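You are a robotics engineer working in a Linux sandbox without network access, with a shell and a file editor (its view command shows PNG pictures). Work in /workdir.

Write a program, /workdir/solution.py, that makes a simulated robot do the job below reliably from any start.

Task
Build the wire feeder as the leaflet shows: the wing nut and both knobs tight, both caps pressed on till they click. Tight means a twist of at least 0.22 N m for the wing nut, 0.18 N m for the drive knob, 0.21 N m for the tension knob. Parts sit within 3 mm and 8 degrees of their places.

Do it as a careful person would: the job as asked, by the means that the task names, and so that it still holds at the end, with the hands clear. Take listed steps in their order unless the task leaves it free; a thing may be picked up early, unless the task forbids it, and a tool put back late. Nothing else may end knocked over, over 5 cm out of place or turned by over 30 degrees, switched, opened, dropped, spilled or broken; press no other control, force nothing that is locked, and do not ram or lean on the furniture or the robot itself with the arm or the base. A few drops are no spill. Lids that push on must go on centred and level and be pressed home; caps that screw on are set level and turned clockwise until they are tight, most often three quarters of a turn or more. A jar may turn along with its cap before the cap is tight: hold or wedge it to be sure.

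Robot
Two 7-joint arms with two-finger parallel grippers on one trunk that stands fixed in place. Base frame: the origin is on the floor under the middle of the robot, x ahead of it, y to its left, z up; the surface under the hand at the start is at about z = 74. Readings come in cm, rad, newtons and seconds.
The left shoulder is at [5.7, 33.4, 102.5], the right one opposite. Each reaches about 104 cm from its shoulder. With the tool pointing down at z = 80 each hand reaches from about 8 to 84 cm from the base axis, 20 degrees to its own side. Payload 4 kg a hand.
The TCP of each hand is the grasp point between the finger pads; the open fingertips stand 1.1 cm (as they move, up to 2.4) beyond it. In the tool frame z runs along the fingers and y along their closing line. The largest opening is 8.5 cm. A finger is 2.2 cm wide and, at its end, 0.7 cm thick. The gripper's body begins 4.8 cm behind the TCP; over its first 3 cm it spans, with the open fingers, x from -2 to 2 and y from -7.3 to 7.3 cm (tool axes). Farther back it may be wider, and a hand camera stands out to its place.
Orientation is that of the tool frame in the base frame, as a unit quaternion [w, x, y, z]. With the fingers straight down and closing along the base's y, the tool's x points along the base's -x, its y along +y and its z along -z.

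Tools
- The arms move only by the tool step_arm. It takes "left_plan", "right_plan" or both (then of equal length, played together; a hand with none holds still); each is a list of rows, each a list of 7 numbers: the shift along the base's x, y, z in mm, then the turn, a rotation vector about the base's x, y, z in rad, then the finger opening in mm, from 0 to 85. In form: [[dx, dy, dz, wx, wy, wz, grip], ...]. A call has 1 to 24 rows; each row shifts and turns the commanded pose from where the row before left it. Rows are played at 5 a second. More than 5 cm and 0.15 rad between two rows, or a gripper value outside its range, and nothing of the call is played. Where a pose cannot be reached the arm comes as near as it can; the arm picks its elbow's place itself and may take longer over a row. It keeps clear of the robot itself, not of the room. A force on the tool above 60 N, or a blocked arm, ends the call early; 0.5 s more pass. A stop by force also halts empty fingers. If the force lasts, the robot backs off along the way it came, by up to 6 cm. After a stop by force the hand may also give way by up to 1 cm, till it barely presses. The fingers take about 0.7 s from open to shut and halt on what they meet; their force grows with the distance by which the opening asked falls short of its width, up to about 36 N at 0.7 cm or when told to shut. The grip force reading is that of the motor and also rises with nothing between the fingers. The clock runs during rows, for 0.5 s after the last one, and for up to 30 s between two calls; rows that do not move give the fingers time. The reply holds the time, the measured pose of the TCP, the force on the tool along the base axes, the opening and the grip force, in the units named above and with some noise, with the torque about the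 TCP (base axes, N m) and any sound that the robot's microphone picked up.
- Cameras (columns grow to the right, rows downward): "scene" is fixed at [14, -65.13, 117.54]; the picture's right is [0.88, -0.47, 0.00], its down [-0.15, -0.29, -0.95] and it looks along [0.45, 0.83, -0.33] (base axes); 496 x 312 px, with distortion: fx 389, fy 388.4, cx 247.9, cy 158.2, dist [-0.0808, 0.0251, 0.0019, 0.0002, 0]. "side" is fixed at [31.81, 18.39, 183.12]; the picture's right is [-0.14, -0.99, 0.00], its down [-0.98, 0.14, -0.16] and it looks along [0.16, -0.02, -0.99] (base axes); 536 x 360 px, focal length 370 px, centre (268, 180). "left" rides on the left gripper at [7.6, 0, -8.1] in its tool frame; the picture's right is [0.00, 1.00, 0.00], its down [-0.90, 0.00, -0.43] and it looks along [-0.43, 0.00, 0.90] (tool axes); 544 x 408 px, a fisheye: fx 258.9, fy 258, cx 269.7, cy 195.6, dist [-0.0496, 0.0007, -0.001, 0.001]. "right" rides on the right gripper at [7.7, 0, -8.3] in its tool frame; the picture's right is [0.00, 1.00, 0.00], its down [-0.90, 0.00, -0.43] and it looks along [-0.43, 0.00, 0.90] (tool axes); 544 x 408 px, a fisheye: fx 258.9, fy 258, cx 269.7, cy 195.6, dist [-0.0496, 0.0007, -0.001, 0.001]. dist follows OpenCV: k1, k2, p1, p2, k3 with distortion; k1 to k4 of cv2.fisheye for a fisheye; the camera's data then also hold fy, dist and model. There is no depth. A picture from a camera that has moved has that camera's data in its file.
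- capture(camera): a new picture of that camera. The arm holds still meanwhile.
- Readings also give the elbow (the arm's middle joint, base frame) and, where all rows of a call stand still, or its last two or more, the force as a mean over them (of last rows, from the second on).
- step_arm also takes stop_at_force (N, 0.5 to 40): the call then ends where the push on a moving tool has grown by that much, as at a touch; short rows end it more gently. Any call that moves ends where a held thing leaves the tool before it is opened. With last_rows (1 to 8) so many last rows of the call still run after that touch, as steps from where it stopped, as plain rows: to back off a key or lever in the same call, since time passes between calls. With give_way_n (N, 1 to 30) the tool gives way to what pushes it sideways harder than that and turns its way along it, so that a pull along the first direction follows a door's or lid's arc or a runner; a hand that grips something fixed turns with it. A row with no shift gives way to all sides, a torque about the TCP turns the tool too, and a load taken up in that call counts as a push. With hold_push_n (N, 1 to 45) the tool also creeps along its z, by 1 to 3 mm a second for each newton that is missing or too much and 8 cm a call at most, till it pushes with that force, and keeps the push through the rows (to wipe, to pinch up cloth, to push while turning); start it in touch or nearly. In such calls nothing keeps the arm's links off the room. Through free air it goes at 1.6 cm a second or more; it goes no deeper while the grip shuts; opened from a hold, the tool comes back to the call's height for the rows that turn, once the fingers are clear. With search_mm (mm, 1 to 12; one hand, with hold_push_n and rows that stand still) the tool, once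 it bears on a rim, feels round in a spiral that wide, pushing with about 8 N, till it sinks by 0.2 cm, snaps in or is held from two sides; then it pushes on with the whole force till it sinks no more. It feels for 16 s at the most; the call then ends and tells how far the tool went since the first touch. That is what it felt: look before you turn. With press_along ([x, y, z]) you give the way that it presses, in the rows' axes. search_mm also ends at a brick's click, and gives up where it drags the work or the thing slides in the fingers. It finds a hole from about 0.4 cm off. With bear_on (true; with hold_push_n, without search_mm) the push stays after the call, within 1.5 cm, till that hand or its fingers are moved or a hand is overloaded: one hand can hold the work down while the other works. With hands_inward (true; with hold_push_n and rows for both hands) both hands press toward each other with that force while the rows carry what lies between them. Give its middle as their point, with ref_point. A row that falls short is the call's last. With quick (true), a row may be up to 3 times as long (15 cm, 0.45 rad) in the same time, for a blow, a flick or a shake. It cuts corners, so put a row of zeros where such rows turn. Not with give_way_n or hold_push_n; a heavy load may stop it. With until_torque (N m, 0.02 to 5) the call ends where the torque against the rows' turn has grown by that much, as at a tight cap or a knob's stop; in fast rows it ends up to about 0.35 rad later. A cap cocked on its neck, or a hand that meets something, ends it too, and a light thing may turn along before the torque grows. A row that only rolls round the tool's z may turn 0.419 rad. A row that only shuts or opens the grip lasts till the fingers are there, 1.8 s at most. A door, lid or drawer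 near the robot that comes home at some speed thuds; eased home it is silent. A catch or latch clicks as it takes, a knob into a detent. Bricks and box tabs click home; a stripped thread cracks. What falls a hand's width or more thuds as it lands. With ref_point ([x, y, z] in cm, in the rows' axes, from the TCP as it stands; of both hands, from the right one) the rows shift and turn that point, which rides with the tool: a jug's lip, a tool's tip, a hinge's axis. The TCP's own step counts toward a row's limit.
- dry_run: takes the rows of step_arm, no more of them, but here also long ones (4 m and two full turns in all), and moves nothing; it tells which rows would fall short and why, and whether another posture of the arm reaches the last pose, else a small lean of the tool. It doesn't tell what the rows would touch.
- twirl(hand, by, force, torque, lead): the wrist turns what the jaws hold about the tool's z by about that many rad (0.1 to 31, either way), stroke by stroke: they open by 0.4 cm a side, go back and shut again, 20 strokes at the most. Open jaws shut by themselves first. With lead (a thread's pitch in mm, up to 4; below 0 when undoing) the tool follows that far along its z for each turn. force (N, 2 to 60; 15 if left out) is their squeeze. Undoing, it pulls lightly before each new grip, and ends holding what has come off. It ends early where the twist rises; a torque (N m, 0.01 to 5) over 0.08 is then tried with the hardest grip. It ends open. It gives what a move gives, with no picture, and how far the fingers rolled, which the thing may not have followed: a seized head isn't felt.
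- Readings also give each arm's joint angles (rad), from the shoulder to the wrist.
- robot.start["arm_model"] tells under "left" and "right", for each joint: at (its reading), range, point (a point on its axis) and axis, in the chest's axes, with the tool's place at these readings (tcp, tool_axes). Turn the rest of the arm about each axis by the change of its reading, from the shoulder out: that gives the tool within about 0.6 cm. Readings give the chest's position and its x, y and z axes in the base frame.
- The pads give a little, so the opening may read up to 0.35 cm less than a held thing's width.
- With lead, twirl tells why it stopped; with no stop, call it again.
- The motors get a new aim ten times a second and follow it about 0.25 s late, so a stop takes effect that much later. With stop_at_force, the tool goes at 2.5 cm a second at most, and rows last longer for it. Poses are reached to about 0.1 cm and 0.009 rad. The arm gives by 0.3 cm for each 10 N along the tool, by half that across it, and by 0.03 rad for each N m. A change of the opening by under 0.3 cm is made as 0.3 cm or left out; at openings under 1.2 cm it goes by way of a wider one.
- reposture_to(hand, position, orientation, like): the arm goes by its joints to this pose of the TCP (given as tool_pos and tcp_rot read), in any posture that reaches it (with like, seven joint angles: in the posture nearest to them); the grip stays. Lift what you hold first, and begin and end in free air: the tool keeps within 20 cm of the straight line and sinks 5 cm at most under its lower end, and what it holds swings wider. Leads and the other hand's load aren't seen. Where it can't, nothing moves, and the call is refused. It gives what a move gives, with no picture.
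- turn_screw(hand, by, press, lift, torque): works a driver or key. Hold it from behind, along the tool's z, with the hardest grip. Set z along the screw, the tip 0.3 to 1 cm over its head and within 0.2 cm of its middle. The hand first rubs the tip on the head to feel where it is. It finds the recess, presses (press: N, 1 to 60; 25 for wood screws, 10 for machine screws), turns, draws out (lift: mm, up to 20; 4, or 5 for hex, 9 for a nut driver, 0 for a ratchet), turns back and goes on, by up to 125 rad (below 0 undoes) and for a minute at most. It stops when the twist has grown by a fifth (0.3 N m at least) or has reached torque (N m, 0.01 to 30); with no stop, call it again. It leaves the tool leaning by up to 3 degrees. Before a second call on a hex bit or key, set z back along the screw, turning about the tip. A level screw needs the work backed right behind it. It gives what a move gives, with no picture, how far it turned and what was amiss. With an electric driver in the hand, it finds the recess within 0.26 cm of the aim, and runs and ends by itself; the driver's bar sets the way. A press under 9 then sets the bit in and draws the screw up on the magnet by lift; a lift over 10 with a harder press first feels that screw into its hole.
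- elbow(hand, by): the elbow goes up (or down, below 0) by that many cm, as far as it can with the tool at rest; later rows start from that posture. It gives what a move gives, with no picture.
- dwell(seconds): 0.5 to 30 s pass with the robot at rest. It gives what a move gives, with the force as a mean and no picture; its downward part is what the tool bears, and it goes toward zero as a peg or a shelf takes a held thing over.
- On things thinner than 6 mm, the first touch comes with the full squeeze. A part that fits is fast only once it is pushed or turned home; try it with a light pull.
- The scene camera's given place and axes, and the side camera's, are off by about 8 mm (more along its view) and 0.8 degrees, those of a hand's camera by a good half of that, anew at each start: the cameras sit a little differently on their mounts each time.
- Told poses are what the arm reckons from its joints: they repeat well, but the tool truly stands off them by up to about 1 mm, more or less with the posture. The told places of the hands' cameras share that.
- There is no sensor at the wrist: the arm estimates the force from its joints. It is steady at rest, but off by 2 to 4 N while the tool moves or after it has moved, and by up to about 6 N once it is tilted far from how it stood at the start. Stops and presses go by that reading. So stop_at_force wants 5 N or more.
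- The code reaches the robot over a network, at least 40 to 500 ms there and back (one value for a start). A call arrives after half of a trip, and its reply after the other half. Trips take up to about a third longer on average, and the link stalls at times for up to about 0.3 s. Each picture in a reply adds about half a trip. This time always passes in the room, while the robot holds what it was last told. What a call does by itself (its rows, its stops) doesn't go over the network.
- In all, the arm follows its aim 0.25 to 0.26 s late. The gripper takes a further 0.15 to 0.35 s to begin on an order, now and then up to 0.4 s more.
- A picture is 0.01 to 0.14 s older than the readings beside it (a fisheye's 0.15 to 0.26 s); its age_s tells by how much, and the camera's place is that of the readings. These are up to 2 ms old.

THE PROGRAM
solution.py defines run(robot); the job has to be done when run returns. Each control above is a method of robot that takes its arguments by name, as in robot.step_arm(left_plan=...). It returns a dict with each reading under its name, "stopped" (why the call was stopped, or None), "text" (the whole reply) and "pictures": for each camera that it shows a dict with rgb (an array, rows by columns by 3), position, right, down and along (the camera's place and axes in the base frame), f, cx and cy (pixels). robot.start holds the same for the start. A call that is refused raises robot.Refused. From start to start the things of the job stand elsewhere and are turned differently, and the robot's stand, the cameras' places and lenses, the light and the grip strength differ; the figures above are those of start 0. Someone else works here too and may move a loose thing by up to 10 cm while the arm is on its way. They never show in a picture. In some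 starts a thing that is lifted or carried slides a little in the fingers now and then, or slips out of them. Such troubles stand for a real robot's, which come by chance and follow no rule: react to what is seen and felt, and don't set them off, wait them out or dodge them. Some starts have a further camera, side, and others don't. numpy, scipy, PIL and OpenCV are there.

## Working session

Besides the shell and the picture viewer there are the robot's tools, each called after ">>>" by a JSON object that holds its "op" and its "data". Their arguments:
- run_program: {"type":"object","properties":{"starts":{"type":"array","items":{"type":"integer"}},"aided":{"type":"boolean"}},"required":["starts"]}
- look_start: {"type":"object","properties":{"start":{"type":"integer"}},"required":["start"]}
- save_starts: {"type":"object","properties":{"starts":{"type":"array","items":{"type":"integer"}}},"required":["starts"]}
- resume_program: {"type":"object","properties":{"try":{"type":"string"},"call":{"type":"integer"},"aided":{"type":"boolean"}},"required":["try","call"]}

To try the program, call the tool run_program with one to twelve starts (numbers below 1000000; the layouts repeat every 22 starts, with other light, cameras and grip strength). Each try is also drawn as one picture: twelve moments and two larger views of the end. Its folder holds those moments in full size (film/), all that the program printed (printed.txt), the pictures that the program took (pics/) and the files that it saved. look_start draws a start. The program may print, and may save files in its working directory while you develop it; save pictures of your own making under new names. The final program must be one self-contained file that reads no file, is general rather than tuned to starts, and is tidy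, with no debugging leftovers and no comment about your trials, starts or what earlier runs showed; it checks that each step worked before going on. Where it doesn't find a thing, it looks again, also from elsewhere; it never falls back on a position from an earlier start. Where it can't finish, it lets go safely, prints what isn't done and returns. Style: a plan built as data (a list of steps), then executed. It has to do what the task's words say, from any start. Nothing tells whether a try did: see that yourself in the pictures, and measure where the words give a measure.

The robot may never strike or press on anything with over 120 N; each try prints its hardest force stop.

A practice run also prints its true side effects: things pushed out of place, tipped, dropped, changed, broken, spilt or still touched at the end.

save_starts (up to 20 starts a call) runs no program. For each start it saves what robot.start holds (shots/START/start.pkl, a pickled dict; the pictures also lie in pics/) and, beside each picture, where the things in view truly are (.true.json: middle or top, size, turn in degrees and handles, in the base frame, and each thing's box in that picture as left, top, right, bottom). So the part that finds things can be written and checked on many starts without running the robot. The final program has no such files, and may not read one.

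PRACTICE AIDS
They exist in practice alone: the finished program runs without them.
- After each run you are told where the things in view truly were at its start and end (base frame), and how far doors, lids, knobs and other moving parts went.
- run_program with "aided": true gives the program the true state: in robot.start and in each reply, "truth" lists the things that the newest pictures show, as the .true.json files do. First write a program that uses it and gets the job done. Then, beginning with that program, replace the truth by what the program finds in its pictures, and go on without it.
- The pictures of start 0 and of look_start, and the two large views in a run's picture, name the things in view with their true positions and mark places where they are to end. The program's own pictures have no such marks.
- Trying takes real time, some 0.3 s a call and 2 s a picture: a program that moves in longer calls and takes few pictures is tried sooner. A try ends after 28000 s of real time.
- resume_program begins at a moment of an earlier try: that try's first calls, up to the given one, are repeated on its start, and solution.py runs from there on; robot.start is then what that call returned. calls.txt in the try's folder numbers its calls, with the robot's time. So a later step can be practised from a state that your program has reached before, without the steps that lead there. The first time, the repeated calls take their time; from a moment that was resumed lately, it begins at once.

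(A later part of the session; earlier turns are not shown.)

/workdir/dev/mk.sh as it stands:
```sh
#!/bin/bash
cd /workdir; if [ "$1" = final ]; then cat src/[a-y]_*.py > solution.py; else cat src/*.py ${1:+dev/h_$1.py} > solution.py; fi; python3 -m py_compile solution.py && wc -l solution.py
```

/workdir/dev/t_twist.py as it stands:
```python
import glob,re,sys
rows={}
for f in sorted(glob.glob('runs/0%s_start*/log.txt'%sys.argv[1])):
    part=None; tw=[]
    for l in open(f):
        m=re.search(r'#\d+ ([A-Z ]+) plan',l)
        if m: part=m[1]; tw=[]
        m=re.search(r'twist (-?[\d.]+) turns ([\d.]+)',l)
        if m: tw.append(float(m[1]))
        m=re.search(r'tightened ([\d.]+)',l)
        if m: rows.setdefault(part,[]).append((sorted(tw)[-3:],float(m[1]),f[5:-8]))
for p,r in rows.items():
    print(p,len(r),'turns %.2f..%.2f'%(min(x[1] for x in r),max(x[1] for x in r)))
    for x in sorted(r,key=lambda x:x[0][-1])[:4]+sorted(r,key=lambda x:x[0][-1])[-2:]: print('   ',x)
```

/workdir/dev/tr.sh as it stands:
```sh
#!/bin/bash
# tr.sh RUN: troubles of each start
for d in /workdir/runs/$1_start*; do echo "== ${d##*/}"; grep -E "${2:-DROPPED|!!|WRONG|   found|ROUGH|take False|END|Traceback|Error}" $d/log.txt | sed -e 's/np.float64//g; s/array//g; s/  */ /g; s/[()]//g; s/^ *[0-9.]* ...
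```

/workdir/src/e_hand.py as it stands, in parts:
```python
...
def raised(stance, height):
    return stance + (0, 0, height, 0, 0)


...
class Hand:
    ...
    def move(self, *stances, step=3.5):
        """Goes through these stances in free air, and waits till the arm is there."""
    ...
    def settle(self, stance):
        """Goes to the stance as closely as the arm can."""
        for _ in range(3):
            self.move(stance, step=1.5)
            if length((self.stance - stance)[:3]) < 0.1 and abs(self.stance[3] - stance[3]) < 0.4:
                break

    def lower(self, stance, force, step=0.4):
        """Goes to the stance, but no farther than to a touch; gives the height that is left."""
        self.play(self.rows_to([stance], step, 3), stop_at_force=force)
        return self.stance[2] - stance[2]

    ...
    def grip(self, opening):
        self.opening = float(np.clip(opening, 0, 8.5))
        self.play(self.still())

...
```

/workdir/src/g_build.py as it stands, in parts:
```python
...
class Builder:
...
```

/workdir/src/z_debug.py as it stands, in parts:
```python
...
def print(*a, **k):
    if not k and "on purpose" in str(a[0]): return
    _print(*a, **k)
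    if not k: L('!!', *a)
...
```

>>> {"op": "run_program", "data": {"starts": [242,243,244,245,246,247,248,249,250,251,252,253], "aided": true}}

```text
start 242: the program ran to its end; ended at 1346 s after 773 calls; force stops 0; side effects: none; picture: runs/054_start242/film.png
truly, at the start (base frame, cm): brake disc middle [40.3, 30.3, 74.5], turned -179.0 degrees; small wire spool middle [56.2, 44.1, 76.9], turned -16.0 degrees; spool washer middle [69.3, 25.9, 74.5], turned -46.0 degrees; brake spring middle [46.9, 13.7, 75.0], turned 3.0 degrees; inlet guide middle [67.0, -16.9, 75.3], turned -168.0 degrees; outlet guide middle [48.8, -5.3, 75.3], turned -91.0 degrees; shaft spacer middle [44.7, 5.2, 74.5], turned 1.0 degrees; drive roll middle [52.6, -12.9, 74.6], turned 166.0 degrees; pressure arm middle [75.1, 13.4, 75.5], turned 118.0 degrees; pressure roller middle [63.0, -10.1, 74.6], turned 114.0 degrees; wing nut middle [66.9, 37.9, 74.8], turned 132.0 degrees; drive knob middle [69.9, -10.5, 75.4], turned 75.0 degrees; roller cap middle [71.2, 1.2, 74.7], turned -7.0 degrees; pivot cap middle [34.8, -2.1, 74.8], turned -73.0 degrees; tension knob middle [78.2, -13.6, 75.5], turned 135.0 degrees; feeder base middle [57.0, 14.0, 82.0], turned -90.0 degrees
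truly, at the end (base frame, cm): brake disc middle [57.1, 21.5, 79.3], turned -153.0 degrees; small wire spool middle [57.1, 21.5, 82.7], turned -37.0 degrees; spool washer middle [57.0, 21.5, 86.1], turned -71.0 degrees; brake spring middle [57.1, 21.5, 87.6], turned -38.0 degrees; inlet guide middle [57.0, 11.9, 80.1], turned -90.0 degrees; outlet guide middle [57.0, 1.9, 80.1], turned -90.0 degrees; shaft spacer middle [55.5, 7.0, 79.3], turned -31.0 degrees; drive roll middle [55.4, 7.0, 80.4], turned 175.0 degrees; pressure arm middle [60.3, 6.9, 80.3], turned -90.0 degrees; pressure roller middle [58.6, 7.0, 80.4], turned 39.0 degrees; wing nut middle [57.0, 21.5, 89.6], turned 93.0 degrees; drive knob middle [55.4, 7.0, 82.4], turned 10.0 degrees; roller cap middle [58.6, 7.0, 81.8], turned 8.0 degrees; pivot cap middle [61.8, 11.2, 80.6], turned -58.0 degrees; tension knob middle [61.8, 2.5, 81.3], turned 94.0 degrees; magnet middle [47.5, 57.0, 75.7], turned -90.0 degrees

start 243: the program ran to its end; ended at 1450 s after 827 calls; force stops 0; side effects: none; picture: runs/054_start243/film.png
truly, at the start (base frame, cm): brake disc middle [41.9, 21.1, 74.5], turned -82.0 degrees; small wire spool middle [47.1, 37.3, 76.9], turned 94.0 degrees; spool washer middle [65.7, 34.4, 74.5], turned 71.0 degrees; brake spring middle [73.5, 26.1, 75.0], turned 54.0 degrees; inlet guide middle [51.5, -8.5, 75.3], turned -65.0 degrees; outlet guide middle [60.7, -9.0, 75.3], turned -53.0 degrees; shaft spacer middle [68.6, -7.7, 74.5], turned 46.0 degrees; drive roll middle [69.7, 14.7, 74.6], turned -80.0 degrees; pressure arm middle [77.5, -20.0, 75.5], turned 3.0 degrees; pressure roller middle [39.7, -5.0, 74.6], turned 17.0 degrees; wing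 nut middle [45.6, 9.9, 74.8], turned -156.0 degrees; drive knob middle [41.8, 0.6, 75.4], turned -66.0 degrees; roller cap middle [45.2, -14.8, 74.7], turned 12.0 degrees; pivot cap middle [71.4, 2.4, 74.8], turned 114.0 degrees; tension knob middle [66.4, -13.1, 75.5], turned 163.0 degrees; short tube middle [54.3, -23.7, 75.2], turned 0.0 degrees
truly, at the end (base frame, cm): brake disc middle [57.0, 21.6, 79.3], turned -56.0 degrees; small wire spool middle [57.0, 21.6, 82.7], turned 72.0 degrees; spool washer middle [57.0, 21.6, 86.1], turned 59.0 degrees; brake spring middle [56.9, 21.6, 87.6], turned 58.0 degrees; inlet guide middle [57.0, 11.9, 80.1], turned -90.0 degrees; outlet guide middle [57.0, 1.9, 80.1], turned -90.0 degrees; shaft spacer middle [55.5, 7.0, 79.3], turned 58.0 degrees; drive roll middle [55.5, 7.0, 80.4], turned 176.0 degrees; pressure arm middle [60.3, 6.8, 80.3], turned -90.0 degrees; pressure roller middle [58.6, 6.9, 80.4], turned 47.0 degrees; wing nut middle [57.0, 21.5, 89.6], turned 80.0 degrees; drive knob middle [55.5, 7.0, 82.4], turned -120.0 degrees; roller cap middle [58.6, 7.0, 81.8], turned 43.0 degrees; pivot cap middle [61.8, 11.2, 80.6], turned 114.0 degrees; tension knob middle [61.8, 2.5, 81.3], turned 174.0 degrees; magnet middle [47.5, 57.0, 75.7], turned -90.0 degrees
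the tension knob is not where it was

start 244: the program ran to its end; ended at 1503 s after 837 calls; force stops 0; side effects: none; picture: runs/054_start244/film.png
truly, at the start (base frame, cm): brake disc middle [75.0, 30.0, 74.5], turned -166.0 degrees; small wire spool middle [49.9, 39.0, 76.9], turned 59.0 degrees; spool washer middle [74.4, 13.9, 74.5], turned -37.0 degrees; brake spring middle [68.0, 35.3, 75.0], turned 58.0 degrees; inlet guide middle [45.2, 4.4, 75.3], turned 118.0 degrees; outlet guide middle [59.3, -15.5, 75.3], turned -4.0 degrees; shaft spacer middle [44.7, -12.7, 74.5], turned 170.0 degrees; drive roll middle [74.3, -13.5, 74.6], turned 38.0 degrees; pressure arm middle [77.8, -0.6, 75.5], turned -21.0 degrees; pressure roller middle [73.9, 7.4, 74.6], turned 122.0 degrees; wing nut middle [43.5, 14.1, 74.8], turned -170.0 degrees; drive knob middle [60.9, -8.3, 75.4], turned 103.0 degrees; roller cap middle [69.4, -17.8, 74.7], turned 54.0 degrees; pivot cap middle [81.0, 14.6, 74.8], turned -39.0 degrees; tension knob middle [50.4, -3.4, 75.5], turned -77.0 degrees; short tube middle [59.3, -23.7, 75.2], turned 0.0 degrees
truly, at the end (base frame, cm): brake disc middle [62.0, 21.5, 79.3], turned -169.0 degrees; small wire spool middle [62.0, 21.5, 82.7], turned 38.0 degrees; spool washer middle [62.0, 21.6, 86.1], turned -65.0 degrees; brake spring middle [62.0, 21.6, 87.6], turned 61.0 degrees; inlet guide middle [62.0, 11.9, 80.1], turned -90.0 degrees; outlet guide middle [62.1, 1.9, 80.1], turned -90.0 degrees; shaft spacer middle [60.5, 7.0, 79.3], turned 152.0 degrees; drive roll middle [60.5, 7.0, 80.4], turned 86.0 degrees; pressure arm middle [65.3, 6.8, 80.3], turned -90.0 degrees; pressure roller middle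 [63.6, 6.9, 80.4], turned -73.0 degrees; wing nut middle [62.0, 21.5, 89.6], turned 76.0 degrees; drive knob middle [60.5, 7.0, 82.4], turned 29.0 degrees; roller cap middle [63.7, 7.0, 81.9], turned 25.0 degrees; pivot cap middle [66.8, 11.2, 80.6], turned -55.0 degrees; tension knob middle [66.8, 2.5, 81.3], turned -113.0 degrees; magnet middle [52.5, 57.0, 75.7], turned -90.0 degrees

start 245: the program ran to its end; ended at 1344 s after 804 calls; force stops 0; side effects: none; picture: runs/054_start245/film.png
truly, at the start (base frame, cm): brake disc middle [57.1, 22.5, 74.5], turned 131.0 degrees; small wire spool middle [41.3, 10.1, 76.9], turned -36.0 degrees; spool washer middle [62.3, 15.1, 74.5], turned -116.0 degrees; brake spring middle [75.4, 14.5, 75.0], turned 55.0 degrees; inlet guide middle [46.5, -31.1, 75.3], turned 141.0 degrees; outlet guide middle [35.9, -15.5, 75.3], turned 67.0 degrees; shaft spacer middle [42.0, -8.2, 74.5], turned -165.0 degrees; drive roll middle [42.6, -21.9, 74.6], turned -99.0 degrees; pressure arm middle [87.6, -35.3, 75.5], turned 51.0 degrees; pressure roller middle [53.7, -25.7, 74.6], turned 145.0 degrees; wing nut middle [62.3, -29.0, 74.8], turned -31.0 degrees; drive knob middle [73.8, -4.2, 75.4], turned -85.0 degrees; roller cap middle [70.4, 0.0, 74.7], turned 169.0 degrees; pivot cap middle [68.1, -23.4, 74.8], turned 88.0 degrees; tension knob middle [76.0, -17.3, 75.5], turned -21.0 degrees; feeder base middle [57.0, -6.0, 82.0], turned -90.0 degrees
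truly, at the end (base frame, cm): brake disc middle [57.0, 1.5, 79.3], turned 128.0 degrees; small wire spool middle [57.0, 1.5, 82.7], turned -56.0 degrees; spool washer middle [57.1, 1.5, 86.1], turned -127.0 degrees; brake spring middle [56.9, 1.6, 87.6], turned 59.0 degrees; inlet guide middle [57.0, -8.1, 80.1], turned -90.0 degrees; outlet guide middle [57.0, -18.1, 80.1], turned -90.0 degrees; shaft spacer middle [55.4, -13.0, 79.3], turned -153.0 degrees; drive roll middle [55.4, -13.0, 80.4], turned -95.0 degrees; pressure arm middle [60.2, -13.2, 80.3], turned -90.0 degrees; pressure roller middle [58.5, -13.1, 80.4], turned 87.0 degrees; wing nut middle [57.0, 1.5, 89.6], turned 89.0 degrees; drive knob middle [55.4, -13.0, 82.4], turned -145.0 degrees; roller cap middle [58.6, -13.0, 81.8], turned 154.0 degrees; pivot cap middle [61.8, -8.8, 80.6], turned 73.0 degrees; tension knob middle [61.8, -17.5, 81.3], turned -75.0 degrees; magnet middle [47.5, 37.0, 75.7], turned -90.0 degrees

start 246: the program ran to its end; ended at 1471 s after 876 calls; force stops 0; side effects: none; picture: runs/054_start246/film.png
truly, at the start (base frame, cm): brake disc middle [83.9, 44.4, 74.5], turned 148.0 degrees; small wire spool middle [58.5, 40.2, 76.9], turned -67.0 degrees; spool washer middle [71.2, 35.9, 74.5], turned 108.0 degrees; brake spring middle [78.4, 22.7, 75.0], turned 40.0 degrees; inlet guide middle [39.9, -17.4, 75.3], turned -17.0 degrees; outlet guide middle [75.4, -15.1, 75.3], turned -19.0 degrees; shaft spacer middle [69.5, 22.5, 74.5], turned -31.0 degrees; drive roll middle [64.0, -9.1, 74.6], turned -30.0 degrees; pressure arm middle [69.7, 8.8, 75.5], turned -93.0 degrees; pressure roller middle [63.9, -20.4, 74.6], turned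 -171.0 degrees; wing nut middle [72.8, -0.7, 74.8], turned -85.0 degrees; drive knob middle [63.1, -3.5, 75.4], turned 117.0 degrees; roller cap middle [68.8, 29.6, 74.7], turned 92.0 degrees; pivot cap middle [46.4, -3.9, 74.8], turned -132.0 degrees; tension knob middle [44.2, 5.0, 75.5], turned 109.0 degrees; magnet middle [47.5, 57.0, 75.7], turned -90.0 degrees
truly, at the end (base frame, cm): brake disc middle [57.1, 21.5, 79.3], turned 83.0 degrees; small wire spool middle [57.1, 21.5, 82.7], turned -88.0 degrees; spool washer middle [57.0, 21.5, 86.1], turned 96.0 degrees; brake spring middle [57.1, 21.5, 87.6], turned 13.0 degrees; inlet guide middle [57.1, 11.9, 80.1], turned -90.0 degrees; outlet guide middle [57.1, 1.9, 80.1], turned -90.0 degrees; shaft spacer middle [55.5, 7.0, 79.3], turned -49.0 degrees; drive roll middle [55.5, 7.0, 80.4], turned -4.0 degrees; pressure arm middle [60.3, 6.8, 80.3], turned -90.0 degrees; pressure roller middle [58.6, 6.9, 80.4], turned 115.0 degrees; wing nut middle [57.0, 21.5, 89.6], turned 81.0 degrees; drive knob middle [55.5, 7.0, 82.4], turned 70.0 degrees; roller cap middle [58.6, 6.9, 81.8], turned 137.0 degrees; pivot cap middle [61.8, 11.2, 80.6], turned -114.0 degrees; tension knob middle [61.8, 2.5, 81.3], turned 73.0 degrees; short tube middle [54.3, -29.3, 75.2], turned 0.0 degrees

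start 247: the program ran to its end; ended at 1773 s after 841 calls; force stops 0; side effects: none; picture: runs/054_start247/film.png
truly, at the start (base frame, cm): brake disc middle [72.7, 24.5, 74.5], turned -165.0 degrees; small wire spool middle [42.9, 30.5, 76.9], turned 96.0 degrees; spool washer middle [58.7, 30.2, 74.5], turned -42.0 degrees; brake spring middle [75.2, 36.1, 75.0], turned -27.0 degrees; inlet guide middle [57.5, -12.5, 75.3], turned -38.0 degrees; outlet guide middle [50.0, -15.3, 75.3], turned -40.0 degrees; shaft spacer middle [73.1, -8.6, 74.5], turned 94.0 degrees; drive roll middle [55.3, -20.8, 74.6], turned 176.0 degrees; pressure arm middle [74.1, 9.9, 75.5], turned 65.0 degrees; pressure roller middle [41.8, -15.3, 74.6], turned 76.0 degrees; wing nut middle [67.7, 31.1, 74.8], turned 26.0 degrees; drive knob middle [44.3, 12.6, 75.4], turned -20.0 degrees; roller cap middle [68.4, -6.7, 74.7], turned 78.0 degrees; pivot cap middle [63.3, -13.1, 74.8], turned 31.0 degrees; tension knob middle [79.6, -20.8, 75.5], turned 33.0 degrees; feeder base middle [57.0, 9.0, 82.0], turned -90.0 degrees
truly, at the end (base frame, cm): brake disc middle [57.0, 16.6, 79.3], turned 146.0 degrees; small wire spool middle [57.0, 16.6, 82.7], turned 74.0 degrees; spool washer middle [57.1, 16.5, 86.1], turned -78.0 degrees; brake spring middle [56.9, 16.6, 87.6], turned -24.0 degrees; inlet guide middle [57.0, 6.9, 80.1], turned -90.0 degrees; outlet guide middle [57.1, -3.1, 80.1], turned -90.0 degrees; shaft spacer middle [55.5, 2.0, 79.3], turned 146.0 degrees; drive roll middle [55.5, 2.0, 80.4], turned 176.0 degrees; pressure arm middle [60.3, 1.8, 80.3], turned -90.0 degrees; pressure roller middle [58.6, 1.9, 80.4], turned 46.0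 degrees; wing nut middle [57.0, 16.5, 89.6], turned 80.0 degrees; drive knob middle [55.5, 2.0, 82.4], turned -82.0 degrees; roller cap middle [58.6, 2.0, 81.8], turned 78.0 degrees; pivot cap middle [61.8, 6.2, 80.6], turned 13.0 degrees; tension knob middle [61.8, -2.5, 81.3], turned 3.0 degrees; magnet middle [47.5, 52.0, 75.7], turned -90.0 degrees
the fingers did not find the spool washer

start 248: the program ran to its end; ended at 1518 s after 903 calls; force stops 0; side effects: none; picture: runs/054_start248/film.png
truly, at the start (base frame, cm): brake disc middle [54.3, 35.7, 74.5], turned 113.0 degrees; small wire spool middle [61.0, 25.4, 76.9], turned -82.0 degrees; spool washer middle [74.3, 21.3, 74.5], turned -31.0 degrees; brake spring middle [73.8, 30.3, 75.0], turned 51.0 degrees; inlet guide middle [41.8, 0.2, 75.3], turned -144.0 degrees; outlet guide middle [61.0, -26.8, 75.3], turned 109.0 degrees; shaft spacer middle [74.9, -9.0, 74.5], turned 8.0 degrees; drive roll middle [82.3, -27.2, 74.6], turned 15.0 degrees; pressure arm middle [73.9, 4.2, 75.5], turned -51.0 degrees; pressure roller middle [45.5, -27.2, 74.6], turned -105.0 degrees; wing nut middle [51.5, 26.3, 74.8], turned -164.0 degrees; drive knob middle [45.8, 11.3, 75.4], turned -111.0 degrees; roller cap middle [50.7, -22.0, 74.7], turned -152.0 degrees; pivot cap middle [65.9, -21.9, 74.8], turned 66.0 degrees; tension knob middle [70.4, -28.1, 75.5], turned -44.0 degrees; feeder base middle [57.0, 4.0, 82.0], turned -90.0 degrees
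truly, at the end (base frame, cm): brake disc middle [56.9, 11.6, 79.3], turned 17.0 degrees; small wire spool middle [56.9, 11.5, 82.7], turned -105.0 degrees; spool washer middle [56.9, 11.6, 86.1], turned -45.0 degrees; brake spring middle [56.8, 11.7, 87.5], turned 52.0 degrees; inlet guide middle [57.0, 2.0, 80.1], turned -90.0 degrees; outlet guide middle [57.0, -8.0, 80.1], turned -90.0 degrees; shaft spacer middle [55.4, -3.0, 79.3], turned 66.0 degrees; drive roll middle [55.4, -3.0, 80.4], turned 86.0 degrees; pressure arm middle [60.2, -3.1, 80.3], turned -90.0 degrees; pressure roller middle [58.6, -3.0, 80.4], turned -135.0 degrees; wing nut middle [57.0, 11.5, 89.6], turned 66.0 degrees; drive knob middle [55.4, -3.0, 82.4], turned 167.0 degrees; roller cap middle [58.6, -3.0, 81.8], turned 178.0 degrees; pivot cap middle [61.8, 1.2, 80.6], turned 52.0 degrees; tension knob middle [61.8, -7.5, 81.3], turned -87.0 degrees; magnet middle [47.5, 47.0, 75.7], turned -90.0 degrees

start 249: the program ran to its end; ended at 1451 s after 798 calls; force stops 0; side effects: none; picture: runs/054_start249/film.png
truly, at the start (base frame, cm): brake disc middle [72.5, 20.4, 74.5], turned -172.0 degrees; small wire spool middle [61.2, 27.2, 76.9], turned 22.0 degrees; spool washer middle [43.3, 33.6, 74.5], turned 157.0 degrees; brake spring middle [72.6, 29.9, 75.0], turned 26.0 degrees; inlet guide middle [72.1, -15.4, 75.3], turned 164.0 degrees; outlet guide middle [53.6, -21.1, 75.3], turned -132.0 degrees; shaft spacer middle [61.7, -28.1, 74.5], turned -152.0 degrees; drive roll middle [35.7, -16.6, 74.6], turned -167.0 degrees; pressure arm middle [73.1, -1.1, 75.5], turned -140.0 degrees; pressure roller middle [40.3, -2.3, 74.6], turned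 -157.0 degrees; wing nut middle [77.7, 7.8, 74.8], turned 10.0 degrees; drive knob middle [71.6, -28.6, 75.4], turned 147.0 degrees; roller cap middle [69.6, -23.5, 74.7], turned -19.0 degrees; pivot cap middle [63.4, -14.8, 74.8], turned 16.0 degrees; tension knob middle [71.4, 11.9, 75.5], turned -109.0 degrees; short tube middle [54.3, -33.7, 75.2], turned 0.0 degrees
truly, at the end (base frame, cm): brake disc middle [57.1, 11.4, 79.3], turned 142.0 degrees; small wire spool middle [57.1, 11.4, 82.7], turned 7.0 degrees; spool washer middle [57.1, 11.4, 86.1], turned 156.0 degrees; brake spring middle [57.0, 11.5, 87.6], turned 41.0 degrees; inlet guide middle [57.0, 1.9, 80.1], turned -90.0 degrees; outlet guide middle [57.1, -8.1, 80.1], turned -90.0 degrees; shaft spacer middle [55.5, -3.1, 79.3], turned 175.0 degrees; drive roll middle [55.5, -3.0, 80.4], turned 176.0 degrees; pressure arm middle [60.3, -3.1, 80.3], turned -90.0 degrees; pressure roller middle [58.6, -3.0, 80.4], turned -172.0 degrees; wing nut middle [57.0, 11.5, 89.6], turned -2.0 degrees; drive knob middle [55.5, -3.0, 82.4], turned 72.0 degrees; roller cap middle [58.7, -3.0, 81.8], turned -48.0 degrees; pivot cap middle [61.8, 1.2, 80.6], turned -15.0 degrees; tension knob middle [61.8, -7.5, 81.3], turned -162.0 degrees; magnet middle [47.5, 47.0, 75.7], turned -90.0 degrees

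start 250: the program ran to its end; ended at 1544 s after 952 calls; force stops 0; side effects: none; picture: runs/054_start250/film.png
truly, at the start (base frame, cm): brake disc middle [68.5, 27.2, 74.5], turned -26.0 degrees; small wire spool middle [44.7, 27.1, 76.9], turned -58.0 degrees; spool washer middle [69.2, 35.0, 74.5], turned -103.0 degrees; brake spring middle [54.4, 30.0, 75.0], turned -22.0 degrees; inlet guide middle [50.4, -18.8, 75.3], turned -95.0 degrees; outlet guide middle [67.3, -30.9, 75.3], turned -103.0 degrees; shaft spacer middle [69.5, 12.2, 74.5], turned -15.0 degrees; drive roll middle [55.4, -29.0, 74.6], turned 111.0 degrees; pressure arm middle [71.6, -4.0, 75.5], turned 60.0 degrees; pressure roller middle [66.5, -15.5, 74.6], turned -146.0 degrees; wing nut middle [67.5, 18.5, 74.8], turned -78.0 degrees; drive knob middle [46.7, -13.5, 75.4], turned -77.0 degrees; roller cap middle [46.0, -20.5, 74.7], turned -127.0 degrees; pivot cap middle [80.5, -25.4, 74.8], turned -147.0 degrees; tension knob middle [78.7, -16.5, 75.5], turned 4.0 degrees; feeder base middle [57.0, 4.0, 82.0], turned -90.0 degrees
truly, at the end (base frame, cm): brake disc middle [57.0, 11.6, 79.3], turned -78.0 degrees; small wire spool middle [57.1, 11.5, 82.7], turned -81.0 degrees; spool washer middle [57.0, 11.5, 86.1], turned -115.0 degrees; brake spring middle [57.0, 11.5, 87.6], turned -19.0 degrees; inlet guide middle [57.0, 1.9, 80.1], turned -90.0 degrees; outlet guide middle [57.0, -8.1, 80.1], turned -90.0 degrees; shaft spacer middle [55.5, -3.0, 79.3], turned -32.0 degrees; drive roll middle [55.5, -3.0, 80.4], turned 86.0 degrees; pressure arm middle [60.3, -3.1, 80.3], turned -90.0 degrees; pressure roller middle [58.6, -3.0, 80.4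], turned 125.0 degrees; wing nut middle [57.0, 11.5, 89.6], turned 83.0 degrees; drive knob middle [55.5, -3.0, 82.4], turned -133.0 degrees; roller cap middle [58.6, -2.9, 81.9], turned -156.0 degrees; pivot cap middle [61.8, 1.2, 80.6], turned -128.0 degrees; tension knob middle [61.8, -7.5, 81.3], turned -27.0 degrees; magnet middle [47.5, 47.0, 75.7], turned -90.0 degrees
the wing nut is not where it was

start 251: the program ran to its end; ended at 1483 s after 887 calls; force stops 0; side effects: none; picture: runs/054_start251/film.png
truly, at the start (base frame, cm): brake disc middle [73.3, 29.4, 74.5], turned -53.0 degrees; small wire spool middle [57.6, 25.1, 76.9], turned 98.0 degrees; spool washer middle [35.8, 11.2, 74.5], turned -100.0 degrees; brake spring middle [38.2, -5.0, 75.0], turned 147.0 degrees; inlet guide middle [79.1, -21.4, 75.3], turned -39.0 degrees; outlet guide middle [75.9, -12.4, 75.3], turned 176.0 degrees; shaft spacer middle [72.9, -23.8, 74.5], turned -54.0 degrees; drive roll middle [67.6, -24.8, 74.6], turned -49.0 degrees; pressure arm middle [72.7, -6.1, 75.5], turned -5.0 degrees; pressure roller middle [44.8, -23.6, 74.6], turned -66.0 degrees; wing nut middle [69.7, 4.7, 74.8], turned -164.0 degrees; drive knob middle [69.7, -35.2, 75.4], turned -126.0 degrees; roller cap middle [79.2, 10.8, 74.7], turned 147.0 degrees; pivot cap middle [55.3, -25.9, 74.8], turned 143.0 degrees; tension knob middle [60.4, -28.9, 75.5], turned 103.0 degrees; short tube middle [54.3, -38.7, 75.2], turned 0.0 degrees
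truly, at the end (base frame, cm): brake disc middle [57.0, 6.5, 79.3], turned -104.0 degrees; small wire spool middle [57.0, 6.5, 82.7], turned 75.0 degrees; spool washer middle [57.1, 6.5, 86.1], turned -113.0 degrees; brake spring middle [56.9, 6.7, 87.5], turned 146.0 degrees; inlet guide middle [57.0, -3.0, 80.1], turned -90.0 degrees; outlet guide middle [57.0, -13.0, 80.1], turned -90.0 degrees; shaft spacer middle [55.5, -8.0, 79.3], turned -43.0 degrees; drive roll middle [55.4, -8.0, 80.4], turned -4.0 degrees; pressure arm middle [60.3, -8.1, 80.3], turned -90.0 degrees; pressure roller middle [58.6, -8.0, 80.4], turned -96.0 degrees; wing nut middle [57.0, 6.5, 89.6], turned 59.0 degrees; drive knob middle [55.4, -8.0, 82.4], turned 156.0 degrees; roller cap middle [58.6, -8.0, 81.9], turned 147.0 degrees; pivot cap middle [61.8, -3.8, 80.7], turned 143.0 degrees; tension knob middle [61.8, -12.5, 81.3], turned 95.0 degrees; magnet middle [47.5, 42.0, 75.7], turned -90.0 degrees

start 252: the program ran to its end; ended at 1414 s after 873 calls; force stops 0; side effects: none; picture: runs/054_start252/film.png
truly, at the start (base frame, cm): brake disc middle [66.5, 13.9, 74.5], turned -118.0 degrees; small wire spool middle [33.4, 16.0, 76.9], turned 144.0 degrees; spool washer middle [46.5, 22.1, 74.5], turned -14.0 degrees; brake spring middle [70.4, 20.7, 75.0], turned -82.0 degrees; inlet guide middle [61.1, -33.8, 75.3], turned -39.0 degrees; outlet guide middle [59.7, -29.2, 75.3], turned -14.0 degrees; shaft spacer middle [62.2, -23.7, 74.5], turned -79.0 degrees; drive roll middle [51.3, -27.4, 74.6], turned -171.0 degrees; pressure arm middle [69.1, -9.6, 75.5], turned -91.0 degrees; pressure roller middle [43.5, -34.8, 74.6], turned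 14.0 degrees; wing nut middle [40.2, 3.1, 74.8], turned 5.0 degrees; drive knob middle [37.7, -7.4, 75.4], turned -13.0 degrees; roller cap middle [74.5, -11.9, 74.7], turned 2.0 degrees; pivot cap middle [72.4, -30.6, 74.8], turned -82.0 degrees; tension knob middle [73.9, -21.7, 75.5], turned -128.0 degrees; short tube middle [54.3, -43.7, 75.2], turned 0.0 degrees
truly, at the end (base frame, cm): brake disc middle [57.0, 1.6, 79.3], turned 148.0 degrees; small wire spool middle [57.0, 1.5, 82.7], turned 121.0 degrees; spool washer middle [57.0, 1.5, 86.1], turned -27.0 degrees; brake spring middle [57.1, 1.6, 87.5], turned -51.0 degrees; inlet guide middle [57.0, -8.1, 80.1], turned -90.0 degrees; outlet guide middle [57.0, -18.1, 80.1], turned -90.0 degrees; shaft spacer middle [55.4, -13.0, 79.3], turned -111.0 degrees; drive roll middle [55.4, -13.0, 80.4], turned -94.0 degrees; pressure arm middle [60.3, -13.1, 80.3], turned -90.0 degrees; pressure roller middle [58.6, -13.0, 80.4], turned -1.0 degrees; wing nut middle [57.0, 1.5, 89.6], turned -114.0 degrees; drive knob middle [55.4, -13.0, 82.4], turned -76.0 degrees; roller cap middle [58.6, -13.0, 81.9], turned -28.0 degrees; pivot cap middle [61.8, -8.8, 80.6], turned -97.0 degrees; tension knob middle [61.8, -17.5, 81.3], turned -159.0 degrees; magnet middle [47.5, 37.0, 75.7], turned -90.0 degrees
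the fingers did not find the pressure roller

start 253: the program ran to its end; ended at 1470 s after 840 calls; force stops 0; side effects: none; picture: runs/054_start253/film.png
truly, at the start (base frame, cm): brake disc middle [71.4, 13.6, 74.5], turned 72.0 degrees; small wire spool middle [44.5, 24.7, 76.9], turned -146.0 degrees; spool washer middle [76.8, 25.2, 74.5], turned 112.0 degrees; brake spring middle [42.3, 2.9, 75.0], turned -170.0 degrees; inlet guide middle [49.3, -23.3, 75.3], turned -21.0 degrees; outlet guide middle [40.5, -15.0, 75.3], turned -97.0 degrees; shaft spacer middle [45.7, -12.2, 74.5], turned -36.0 degrees; drive roll middle [58.1, -31.7, 74.6], turned 47.0 degrees; pressure arm middle [72.8, -20.9, 75.5], turned 151.0 degrees; pressure roller middle [64.8, -31.9, 74.6], turned -52.0 degrees; wing nut middle [68.8, -4.7, 74.8], turned 107.0 degrees; drive knob middle [74.2, 3.2, 75.4], turned -154.0 degrees; roller cap middle [41.0, -33.2, 74.7], turned -59.0 degrees; pivot cap middle [39.3, -27.7, 74.8], turned -140.0 degrees; tension knob middle [59.2, -21.7, 75.5], turned -39.0 degrees; short tube middle [54.3, -38.7, 75.2], turned 0.0 degrees
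truly, at the end (base frame, cm): brake disc middle [57.0, 6.4, 79.3], turned 22.0 degrees; small wire spool middle [57.0, 6.5, 82.7], turned -169.0 degrees; spool washer middle [57.0, 6.5, 86.1], turned 100.0 degrees; brake spring middle [57.0, 6.6, 87.6], turned -168.0 degrees; inlet guide middle [57.0, -3.1, 80.1], turned -90.0 degrees; outlet guide middle [57.0, -13.1, 80.1], turned -90.0 degrees; shaft spacer middle [55.4, -8.0, 79.3], turned 21.0 degrees; drive roll middle [55.4, -8.0, 80.4], turned 86.0 degrees; pressure arm middle [60.3, -8.1, 80.3], turned -90.0 degrees; pressure roller middle [58.6, -8.0, 80.4], turned -127.0 degrees; wing nut middle [57.0, 6.5, 89.6], turned -98.0 degrees; drive knob middle [55.4, -8.0, 82.4], turned 139.0 degrees; roller cap middle [58.6, -8.0, 81.8], turned -89.0 degrees; pivot cap middle [61.8, -3.8, 80.6], turned -155.0 degrees; tension knob middle [61.8, -12.5, 81.3], turned -74.0 degrees; magnet middle [47.5, 42.0, 75.7], turned -90.0 degrees
```

```bash
cd /workdir; for d in runs/054_start*; do echo -n "${d##*/}: "; grep -E "heard" $d/all.txt | sed -E "s/^[ 0-9.]*#[0-9]+ step_arm (\{[^}]*\}).*heard: /\1 /" | tr '\n' ';'; echo; done; python3 dev/t_twist.py '054_*' | tail -50; dev/tr.sh 054 '!!|WRONG|ROUGH|take False|Traceback|Error' | head -60
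```

```text
054_start242: {'hold_push_n': 15} snap;{'hold_push_n': 15} snap;
054_start243: {'hold_push_n': 15} snap;{'hold_push_n': 15} snap;
054_start244: {'hold_push_n': 15} snap;{} snap;
054_start245: {'hold_push_n': 15} snap;{'hold_push_n': 15} snap;
054_start246: {'hold_push_n': 8, 'search_mm': 4} snap stopped in row 2 (left hand): it sank and bears again, or is held from two sides; the commanded pose is now the measured one;{'hold_push_n': 15} snap;
054_start247: {'hold_push_n': 15} snap;{'hold_push_n': 15} snap;
054_start248: {'hold_push_n': 15} snap;{'hold_push_n': 15} snap;
054_start249: {'hold_push_n': 15} snap;{'hold_push_n': 15} snap;
054_start250: {'hold_push_n': 15} snap;{} snap;
054_start251: {} snap;{} snap;
054_start252: {'hold_push_n': 15} snap;{} snap;
054_start253: {'hold_push_n': 15} snap;{'hold_push_n': 15} snap;
== 054_start242
== 054_start243
#644 !! the tension knob is not where it was
== 054_start244
#131 take False w 4.95
== 054_start245
== 054_start246
#132 WING NUT plan 1.0s left stage ROUGH wing nut cost 4.8 [72.25 -0.58 76.62 157.49 -20.] [74.47 0.83 76.63 120. -20.] 
== 054_start247
#99 take False w 5.01
#108 !! the fingers did not find the spool washer
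== 054_start248
== 054_start249
#582 take False w 4.29
== 054_start250
#161 !! the wing nut is not where it was
== 054_start251
== 054_start252
#56 take False w 5.84
#134 take False w 5.04
#560 take False w 2.35
#608 !! the fingers did not find the pressure roller
== 054_start253
```

```bash
cd /workdir; cat dev/t_twist.py; for s in 244 250 251 252; do grep -B2 -A1 "step_arm {} .*heard" runs/054_start$s/all.txt | sed -E 's/ J \[[^]]*\]//' | cut -c1-220; echo; done
```

```text
import glob,re,sys
rows={}
for f in sorted(glob.glob('runs/0%s_start*/log.txt'%sys.argv[1])):
    part=None; tw=[]
    for l in open(f):
        m=re.search(r'#\d+ ([A-Z ]+) plan',l)
        if m: part=m[1]; tw=[]
        m=re.search(r'twist (-?[\d.]+) turns ([\d.]+)',l)
        if m: tw.append(float(m[1]))
        m=re.search(r'tightened ([\d.]+)',l)
        if m: rows.setdefault(part,[]).append((sorted(tw)[-3:],float(m[1]),f[5:-8]))
for p,r in rows.items():
    print(p,len(r),'turns %.2f..%.2f'%(min(x[1] for x in r),max(x[1] for x in r)))
    for x in sorted(r,key=lambda x:x[0][-1])[:4]+sorted(r,key=lambda x:x[0][-1])[-2:]: print('   ',x)
1222.9 #686 step_arm {} [ 0.17  0.21  0.24 -0.    0.    0.  ] 1 [63.67, 6.95, 84.77] F [-0.4, 0.1, 1.5] T [0.06, 0.01, 0.1] w 1.68 30.2
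1227.3 #687 step_arm {'stop_at_force': 7} [ -0.1    0.15 -13.62  -0.     0.     0.  ] 18 [63.69, 7.0, 83.71] F [-2.3, -0.8, 6.6] T [-0.09, -0.05, -0.11] w 1.68 30.0
1229.1 #688 step_arm {} [0. 0. 0. 0. 0. 0.] 1 [63.68, 7.0, 83.71] F [-1.0, 0.1, 1.2] T [-0.05, -0.07, -0.09] w 2.37 0.1 heard: snap
1231.0 #689 step_arm {} [ 0.43 -0.01 53.29  0.   -0.    0.  ] 6 [63.69, 7.0, 88.68] F [-1.0, 1.0, 0.4] T [-0.24, -0.18, -0.15] w 2.4 0.1

1236.7 #754 step_arm {} [ 0.72  0.36 -2.81 -0.    0.    0.  ] 1 [58.74, -2.92, 84.61] F [-0.9, 1.3, 2.8] T [-0.16, -0.11, 0.21] w 1.68 21.1
1240.7 #755 step_arm {'stop_at_force': 7} [  0.02   0.2  -13.34  -0.     0.     0.  ] 17 [58.73, -2.88, 83.67] F [-3.6, -1.6, 7.4] T [0.1, -0.05, 0.2] w 1.68 20.7
1242.6 #756 step_arm {} [0. 0. 0. 0. 0. 0.] 1 [58.72, -2.88, 83.69] F [-1.5, -0.2, 0.8] T [0.09, -0.1, 0.17] w 2.4 0.1 heard: snap
1244.4 #757 step_arm {} [-0.28 -0.27 53.77  0.   -0.   -0.  ] 6 [58.75, -2.82, 88.79] F [-2.1, -1.3, 0.7] T [-0.05, -0.32, 0.05] w 2.4 0.0

1168.2 #704 step_arm {'stop_at_force': 7} [ -0.05  -0.09 -14.48  -0.    -0.    -0.  ] 19 [61.95, -3.8, 83.31] F [1.9, -0.1, 2.8] T [0.16, 0.23, -0.01] w 1.96 28.9
1171.7 #705 step_arm {'stop_at_force': 7} [ -0.76  -0.79 -10.83   0.     0.    -0.  ] 14 [61.74, -3.87, 82.55] F [0.1, 0.2, 8.0] T [0.35, 0.33, -0.02] w 1.96 29.1
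1173.7 #706 step_arm {} [0. 0. 0. 0. 0. 0.] 1 [61.74, -3.87, 82.57] F [2.2, -1.0, 2.3] T [0.28, 0.31, -0.05] w 2.64 0.0 heard: snap
1175.7 #707 step_arm {} [-1.34  0.09 53.43  0.   -0.    0.  ] 6 [61.61, -3.99, 87.53] F [1.1, -0.2, 0.8] T [0.09, 0.18, -0.21] w 2.64 0.1
--
1223.4 #736 step_arm {} [-0.5   1.1  -3.01 -0.    0.    0.  ] 1 [58.26, -7.88, 84.79] F [-1.7, -0.8, 0.3] T [0.14, 0.0, -0.09] w 1.68 29.0
1227.4 #737 step_arm {'stop_at_force': 7} [  0.17  -0.   -13.33  -0.    -0.     0.  ] 17 [58.36, -7.92, 83.81] F [-2.8, -0.7, 4.7] T [0.19, -0.08, -0.18] w 1.68 28.8
1229.1 #738 step_arm {} [0. 0. 0. 0. 0. 0.] 1 [58.35, -7.92, 83.81] F [-2.2, -1.2, 0.5] T [0.15, -0.11, -0.2] w 2.35 0.1 heard: snap
1231.0 #739 step_arm {} [ 0.35 -0.4  53.13  0.    0.   -0.  ] 6 [58.4, -7.91, 88.9] F [-0.8, 0.1, 0.5] T [-0.15, 0.1, -0.29] w 2.35 0.0

1161.8 #705 step_arm {} [ 0.05  0.24  0.2   0.   -0.    0.  ] 1 [58.66, -12.94, 84.73] F [0.4, -1.0, 1.0] T [-0.11, 0.09, 0.28] w 1.68 41.0
1166.2 #706 step_arm {'stop_at_force': 7} [  0.02  -0.18 -13.6    0.    -0.     0.  ] 18 [58.65, -12.93, 83.71] F [0.2, -1.2, 2.5] T [-0.09, 0.04, 0.36] w 1.68 41.4
1167.7 #707 step_arm {} [0. 0. 0. 0. 0. 0.] 1 [58.65, -12.98, 83.68] F [0.5, -1.1, 0.6] T [-0.03, 0.05, 0.37] w 2.39 0.1 heard: snap
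1169.3 #708 step_arm {} [ 0.  -0.5 49.7  0.  -0.   0. ] 5 [58.63, -13.04, 88.68] F [0.5, -0.6, 0.1] T [-0.12, 0.26, 0.44] w 2.39 0.1
```

```bash
cd /workdir; python3 dev/t_twist.py 54; grep -E "#(69[0-9]) " runs/054_start244/all.txt | sed -E 's/ J \[[^]]*\]//' | cut -c1-200; grep -E "#(69[0-9]) " runs/054_start244/log.txt | cut -c1-200;  grep -E "#(68[0-9]|67[0-9]) .*(plan|aim|inserted)" runs/054_start244/log.txt | cut -c1-250
```

```text
WING NUT 12 turns 6.22..6.60
    ([0.34, 0.35, 0.38], 6.22, '054_start249')
    ([0.34, 0.34, 0.41], 6.37, '054_start242')
    ([0.31, 0.39, 0.41], 6.46, '054_start247')
    ([0.37, 0.41, 0.43], 6.47, '054_start245')
    ([0.47, 0.53, 0.66], 6.47, '054_start252')
    ([0.51, 0.55, 0.72], 6.49, '054_start251')
DRIVE KNOB 12 turns 6.19..7.73
    ([0.27, 0.28, 0.31], 7.04, '054_start246')
    ([0.29, 0.3, 0.31], 6.6, '054_start250')
    ([0.25, 0.26, 0.35], 6.22, '054_start245')
    ([0.28, 0.34, 0.37], 6.21, '054_start242')
    ([0.45, 0.47, 0.54], 6.94, '054_start248')
    ([0.3, 0.43, 0.57], 6.3, '054_start249')
TENSION KNOB 12 turns 6.14..7.52
    ([0.38, 0.41, 0.43], 6.2, '054_start242')
    ([0.33, 0.34, 0.45], 7.17, '054_start250')
    ([0.38, 0.44, 0.5], 6.14, '054_start252')
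    ([0.38, 0.43, 0.54], 6.39, '054_start246')
    ([0.45, 0.68, 0.74], 6.27, '054_start245')
    ([0.51, 0.6, 0.76], 6.17, '054_start249')
1237.2 #690 step_arm {} [-222.77 -369.07   99.69   -0.      0.      1.57] 24 [41.51, -29.9, 98.71] F [0.3, 0.2, 1.2] T [-0.06, 0.02, 0.03] w 2.4 0.0
1239.5 #691 step_arm {} [ -54.06 -120.93   33.3    -0.     -0.      0.61] 8 [36.03, -42.11, 102.01] F [-0.4, 1.0, 0.2] T [-0.07, -0.07, -0.01] w 2.4 0.1
1245.8 #692 step_arm {} [ 261.91 -344.68 -117.14    0.     -0.      2.44] 24 [62.29, 7.55, 90.29] F [0.4, -0.5, -1.1] T [0.2, 0.12, 0.03] w 3.0 0.0
1246.7 #693 step_arm {} [15.16 -6.88 -4.87  0.    0.    0.  ] 1 [63.7, 6.93, 89.81] F [-2.1, -0.7, -1.4] T [0.33, -0.15, 0.04] w 3.0 0.0
1248.6 #695 step_arm {} [0. 0. 0. 0. 0. 0.] 1 [63.68, 6.93, 89.8] F [-1.5, -1.1, -1.2] T [0.4, -0.1, 0.05] w 0.0 24.1
1249.9 #696 step_arm {} [ -0.41  -1.6  -38.08  -0.     0.    -0.  ] 3 [63.69, 6.79, 85.89] F [-0.3, -0.7, 0.5] T [0.26, 0.1, -0.02] w 0.0 23.8
1251.6 #697 step_arm {} [-0.16 -0.26  0.28  0.    0.   -0.  ] 1 [63.72, 6.68, 85.89] F [-0.7, 2.2, 0.7] T [-0.14, 0.1, -0.09] w 0.0 24.0
1252.7 #698 step_arm {} [-0.25  0.07  0.28  0.    0.   -0.  ] 1 [63.67, 6.71, 86.0] F [0.1, -0.8, -1.0] T [0.35, 0.11, -0.06] w 0.0 24.3
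1254.7 #699 step_arm {'stop_at_force': 7} [ -0.1   -0.02 -15.05   0.     0.    -0.  ] 6 [63.65, 6.77, 85.05] F [-1.8, -0.3, 1.6] T [0.12, 0.04, 0.06] w 0.0 20.0
1246.7 #694   on_pin 0.88 (array([63.64,  6.7 , 81.85]), -90) [-0.02 -0.13  0.   -0.14] TRUE [63.6, 7.0, 81.9] yaw 25.0 tilt 0
1254.7 #699      step_arm {'stop_at_force': 7} [63.65, 6.77, 85.05] F [-1.8, -0.3, 1.6] Tz 0.06 w 0.0 STOP
1199.1 #672 ROLLER CAP plan 0.3s right final  cost 7.4 [  69.5   -17.82   76.6  -135.      0.  ] [  63.63    6.71   83.65 -165.22    0.  ] 
1222.9 #686   aim plate [0.03 0.24 0.   0.39] [  63.64    7.     83.63 -165.06   -0.  ] at [ 0.03 -0.05  1.14 -0.35 -0.13] part [63.75  6.92 82.89]
1227.3 #687   inserted [ 0.05 -0.    0.08  0.23 -0.26]
```

```bash
cd /workdir; grep -E "#(70[0-2]) " runs/054_start244/all.txt | sed -E 's/ J \[[^]]*\]//' | cut -c1-200; cat > dev/h_x.py <<'EOF'

def _run(robot):
    b = Builder(robot); h = b.hands[0]
    def heard(r): return [l for l in r['text'].split('\n') if 'heard' in l]
    h.opening = 0; top = h.stance.copy(); print(top); top[:3] = 63.66, 6.93, 83.8
    h.move(raised(top, 5), step=1); h.grip(2.6); h.settle(raised(top, 2)); print(h.lower(top, 7)); h.grip(0); print(h.width, h.stance)
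    for i in range(9):
        r = robot.step_arm(left_plan=[[0, 0, 0.8, 0, 0, 0, 0]] + [[0] * 7] * 2); print(r['left_tool_pos'], r['left_ft_force'], heard(r))
EOF
dev/mk.sh x
```

```text
1256.2 #700 step_arm {'hold_push_n': 15} [0. 0. 0. 0. 0. 0.] 4 [63.67, 6.77, 85.03] F [-5.8, 1.4, 14.2] T [0.16, 0.16, 0.08] w 0.0 20.1
1257.9 #701 step_arm {} [-0.32 -0.65 47.55  0.    0.01 -0.  ] 5 [63.61, 6.74, 88.89] F [-0.9, -0.2, -2.3] T [0.2, 0.0, -0.06] w 0.0 24.5
1259.2 #702 step_arm {} [0. 0. 0. 0. 0. 0.] 3 [63.59, 6.72, 88.82] F [-0.7, -0.2, -2.3] T [0.18, 0.02, -0.06] w 0.0 24.0
1994 solution.py
```

>>> {"op": "resume_program", "data": {"try": "054_start244", "call": 700, "aided": true}}

```text
start 244: the program ran to its end; ended at 1280 s after 18 calls; force stops 0; side effects: feed clip is still touched; picture: runs/055_start244/film.png
truly, at the start (base frame, cm): brake disc middle [75.0, 30.0, 74.5], turned -166.0 degrees; small wire spool middle [49.9, 39.0, 76.9], turned 59.0 degrees; spool washer middle [74.4, 13.9, 74.5], turned -37.0 degrees; brake spring middle [68.0, 35.3, 75.0], turned 58.0 degrees; inlet guide middle [45.2, 4.4, 75.3], turned 118.0 degrees; outlet guide middle [59.3, -15.5, 75.3], turned -4.0 degrees; shaft spacer middle [44.7, -12.7, 74.5], turned 170.0 degrees; drive roll middle [74.3, -13.5, 74.6], turned 38.0 degrees; pressure arm middle [77.8, -0.6, 75.5], turned -21.0 degrees; pressure roller middle [73.9, 7.4, 74.6], turned 122.0 degrees; wing nut middle [43.5, 14.1, 74.8], turned -170.0 degrees; drive knob middle [60.9, -8.3, 75.4], turned 103.0 degrees; roller cap middle [69.4, -17.8, 74.7], turned 54.0 degrees; pivot cap middle [81.0, 14.6, 74.8], turned -39.0 degrees; tension knob middle [50.4, -3.4, 75.5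], turned -77.0 degrees; short tube middle [59.3, -23.7, 75.2], turned 0.0 degrees
truly, at the end (base frame, cm): brake disc middle [62.0, 21.5, 79.3], turned -169.0 degrees; small wire spool middle [62.0, 21.5, 82.7], turned 38.0 degrees; spool washer middle [62.0, 21.6, 86.1], turned -65.0 degrees; brake spring middle [62.0, 21.6, 87.6], turned 61.0 degrees; inlet guide middle [62.0, 11.9, 80.1], turned -90.0 degrees; outlet guide middle [62.0, 1.9, 80.1], turned -91.0 degrees; shaft spacer middle [60.5, 7.0, 79.3], turned 152.0 degrees; drive roll middle [60.5, 7.0, 80.4], turned 85.0 degrees; pressure arm middle [65.3, 6.9, 81.1], turned -90.0 degrees; pressure roller middle [63.7, 7.0, 81.3], turned -73.0 degrees; wing nut middle [62.0, 21.5, 89.6], turned 76.0 degrees; drive knob middle [60.5, 7.0, 82.4], turned 29.0 degrees; roller cap middle [63.7, 7.1, 82.8], turned 24.0 degrees; pivot cap middle [66.9, 11.2, 81.3], turned -55.0 degrees; tension knob middle [50.4, -3.4, 75.5], turned -77.0 degrees; feeder base middle [62.0, 14.0, 82.0], turned -90.0 degrees
[ 63.67   6.8   85.06 180.11  -0.34]
-0.04999999999999716
1.68 [ 63.59   6.89  83.8  180.    -0.46]
[63.59, 6.89, 83.81] [-1.9, -2.7, 1.2] []
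[63.63, 6.91, 83.85] [-1.6, -1.3, -0.7] []
[63.66, 6.9, 83.87] [-1.2, -1.5, -1.3] []
[63.65, 6.9, 83.91] [-1.0, -2.5, -3.0] []
[63.66, 6.89, 83.91] [-1.5, -2.0, -3.7] []
[63.64, 6.92, 83.94] [-0.9, -2.8, -6.7] []
[63.65, 6.92, 83.95] [-1.0, -2.7, -8.7] []
[63.65, 6.92, 83.95] [-1.1, -2.7, -8.6] []
[63.78, 6.89, 84.71] [-2.4, -3.1, -1.3] ['heard: pop']
```

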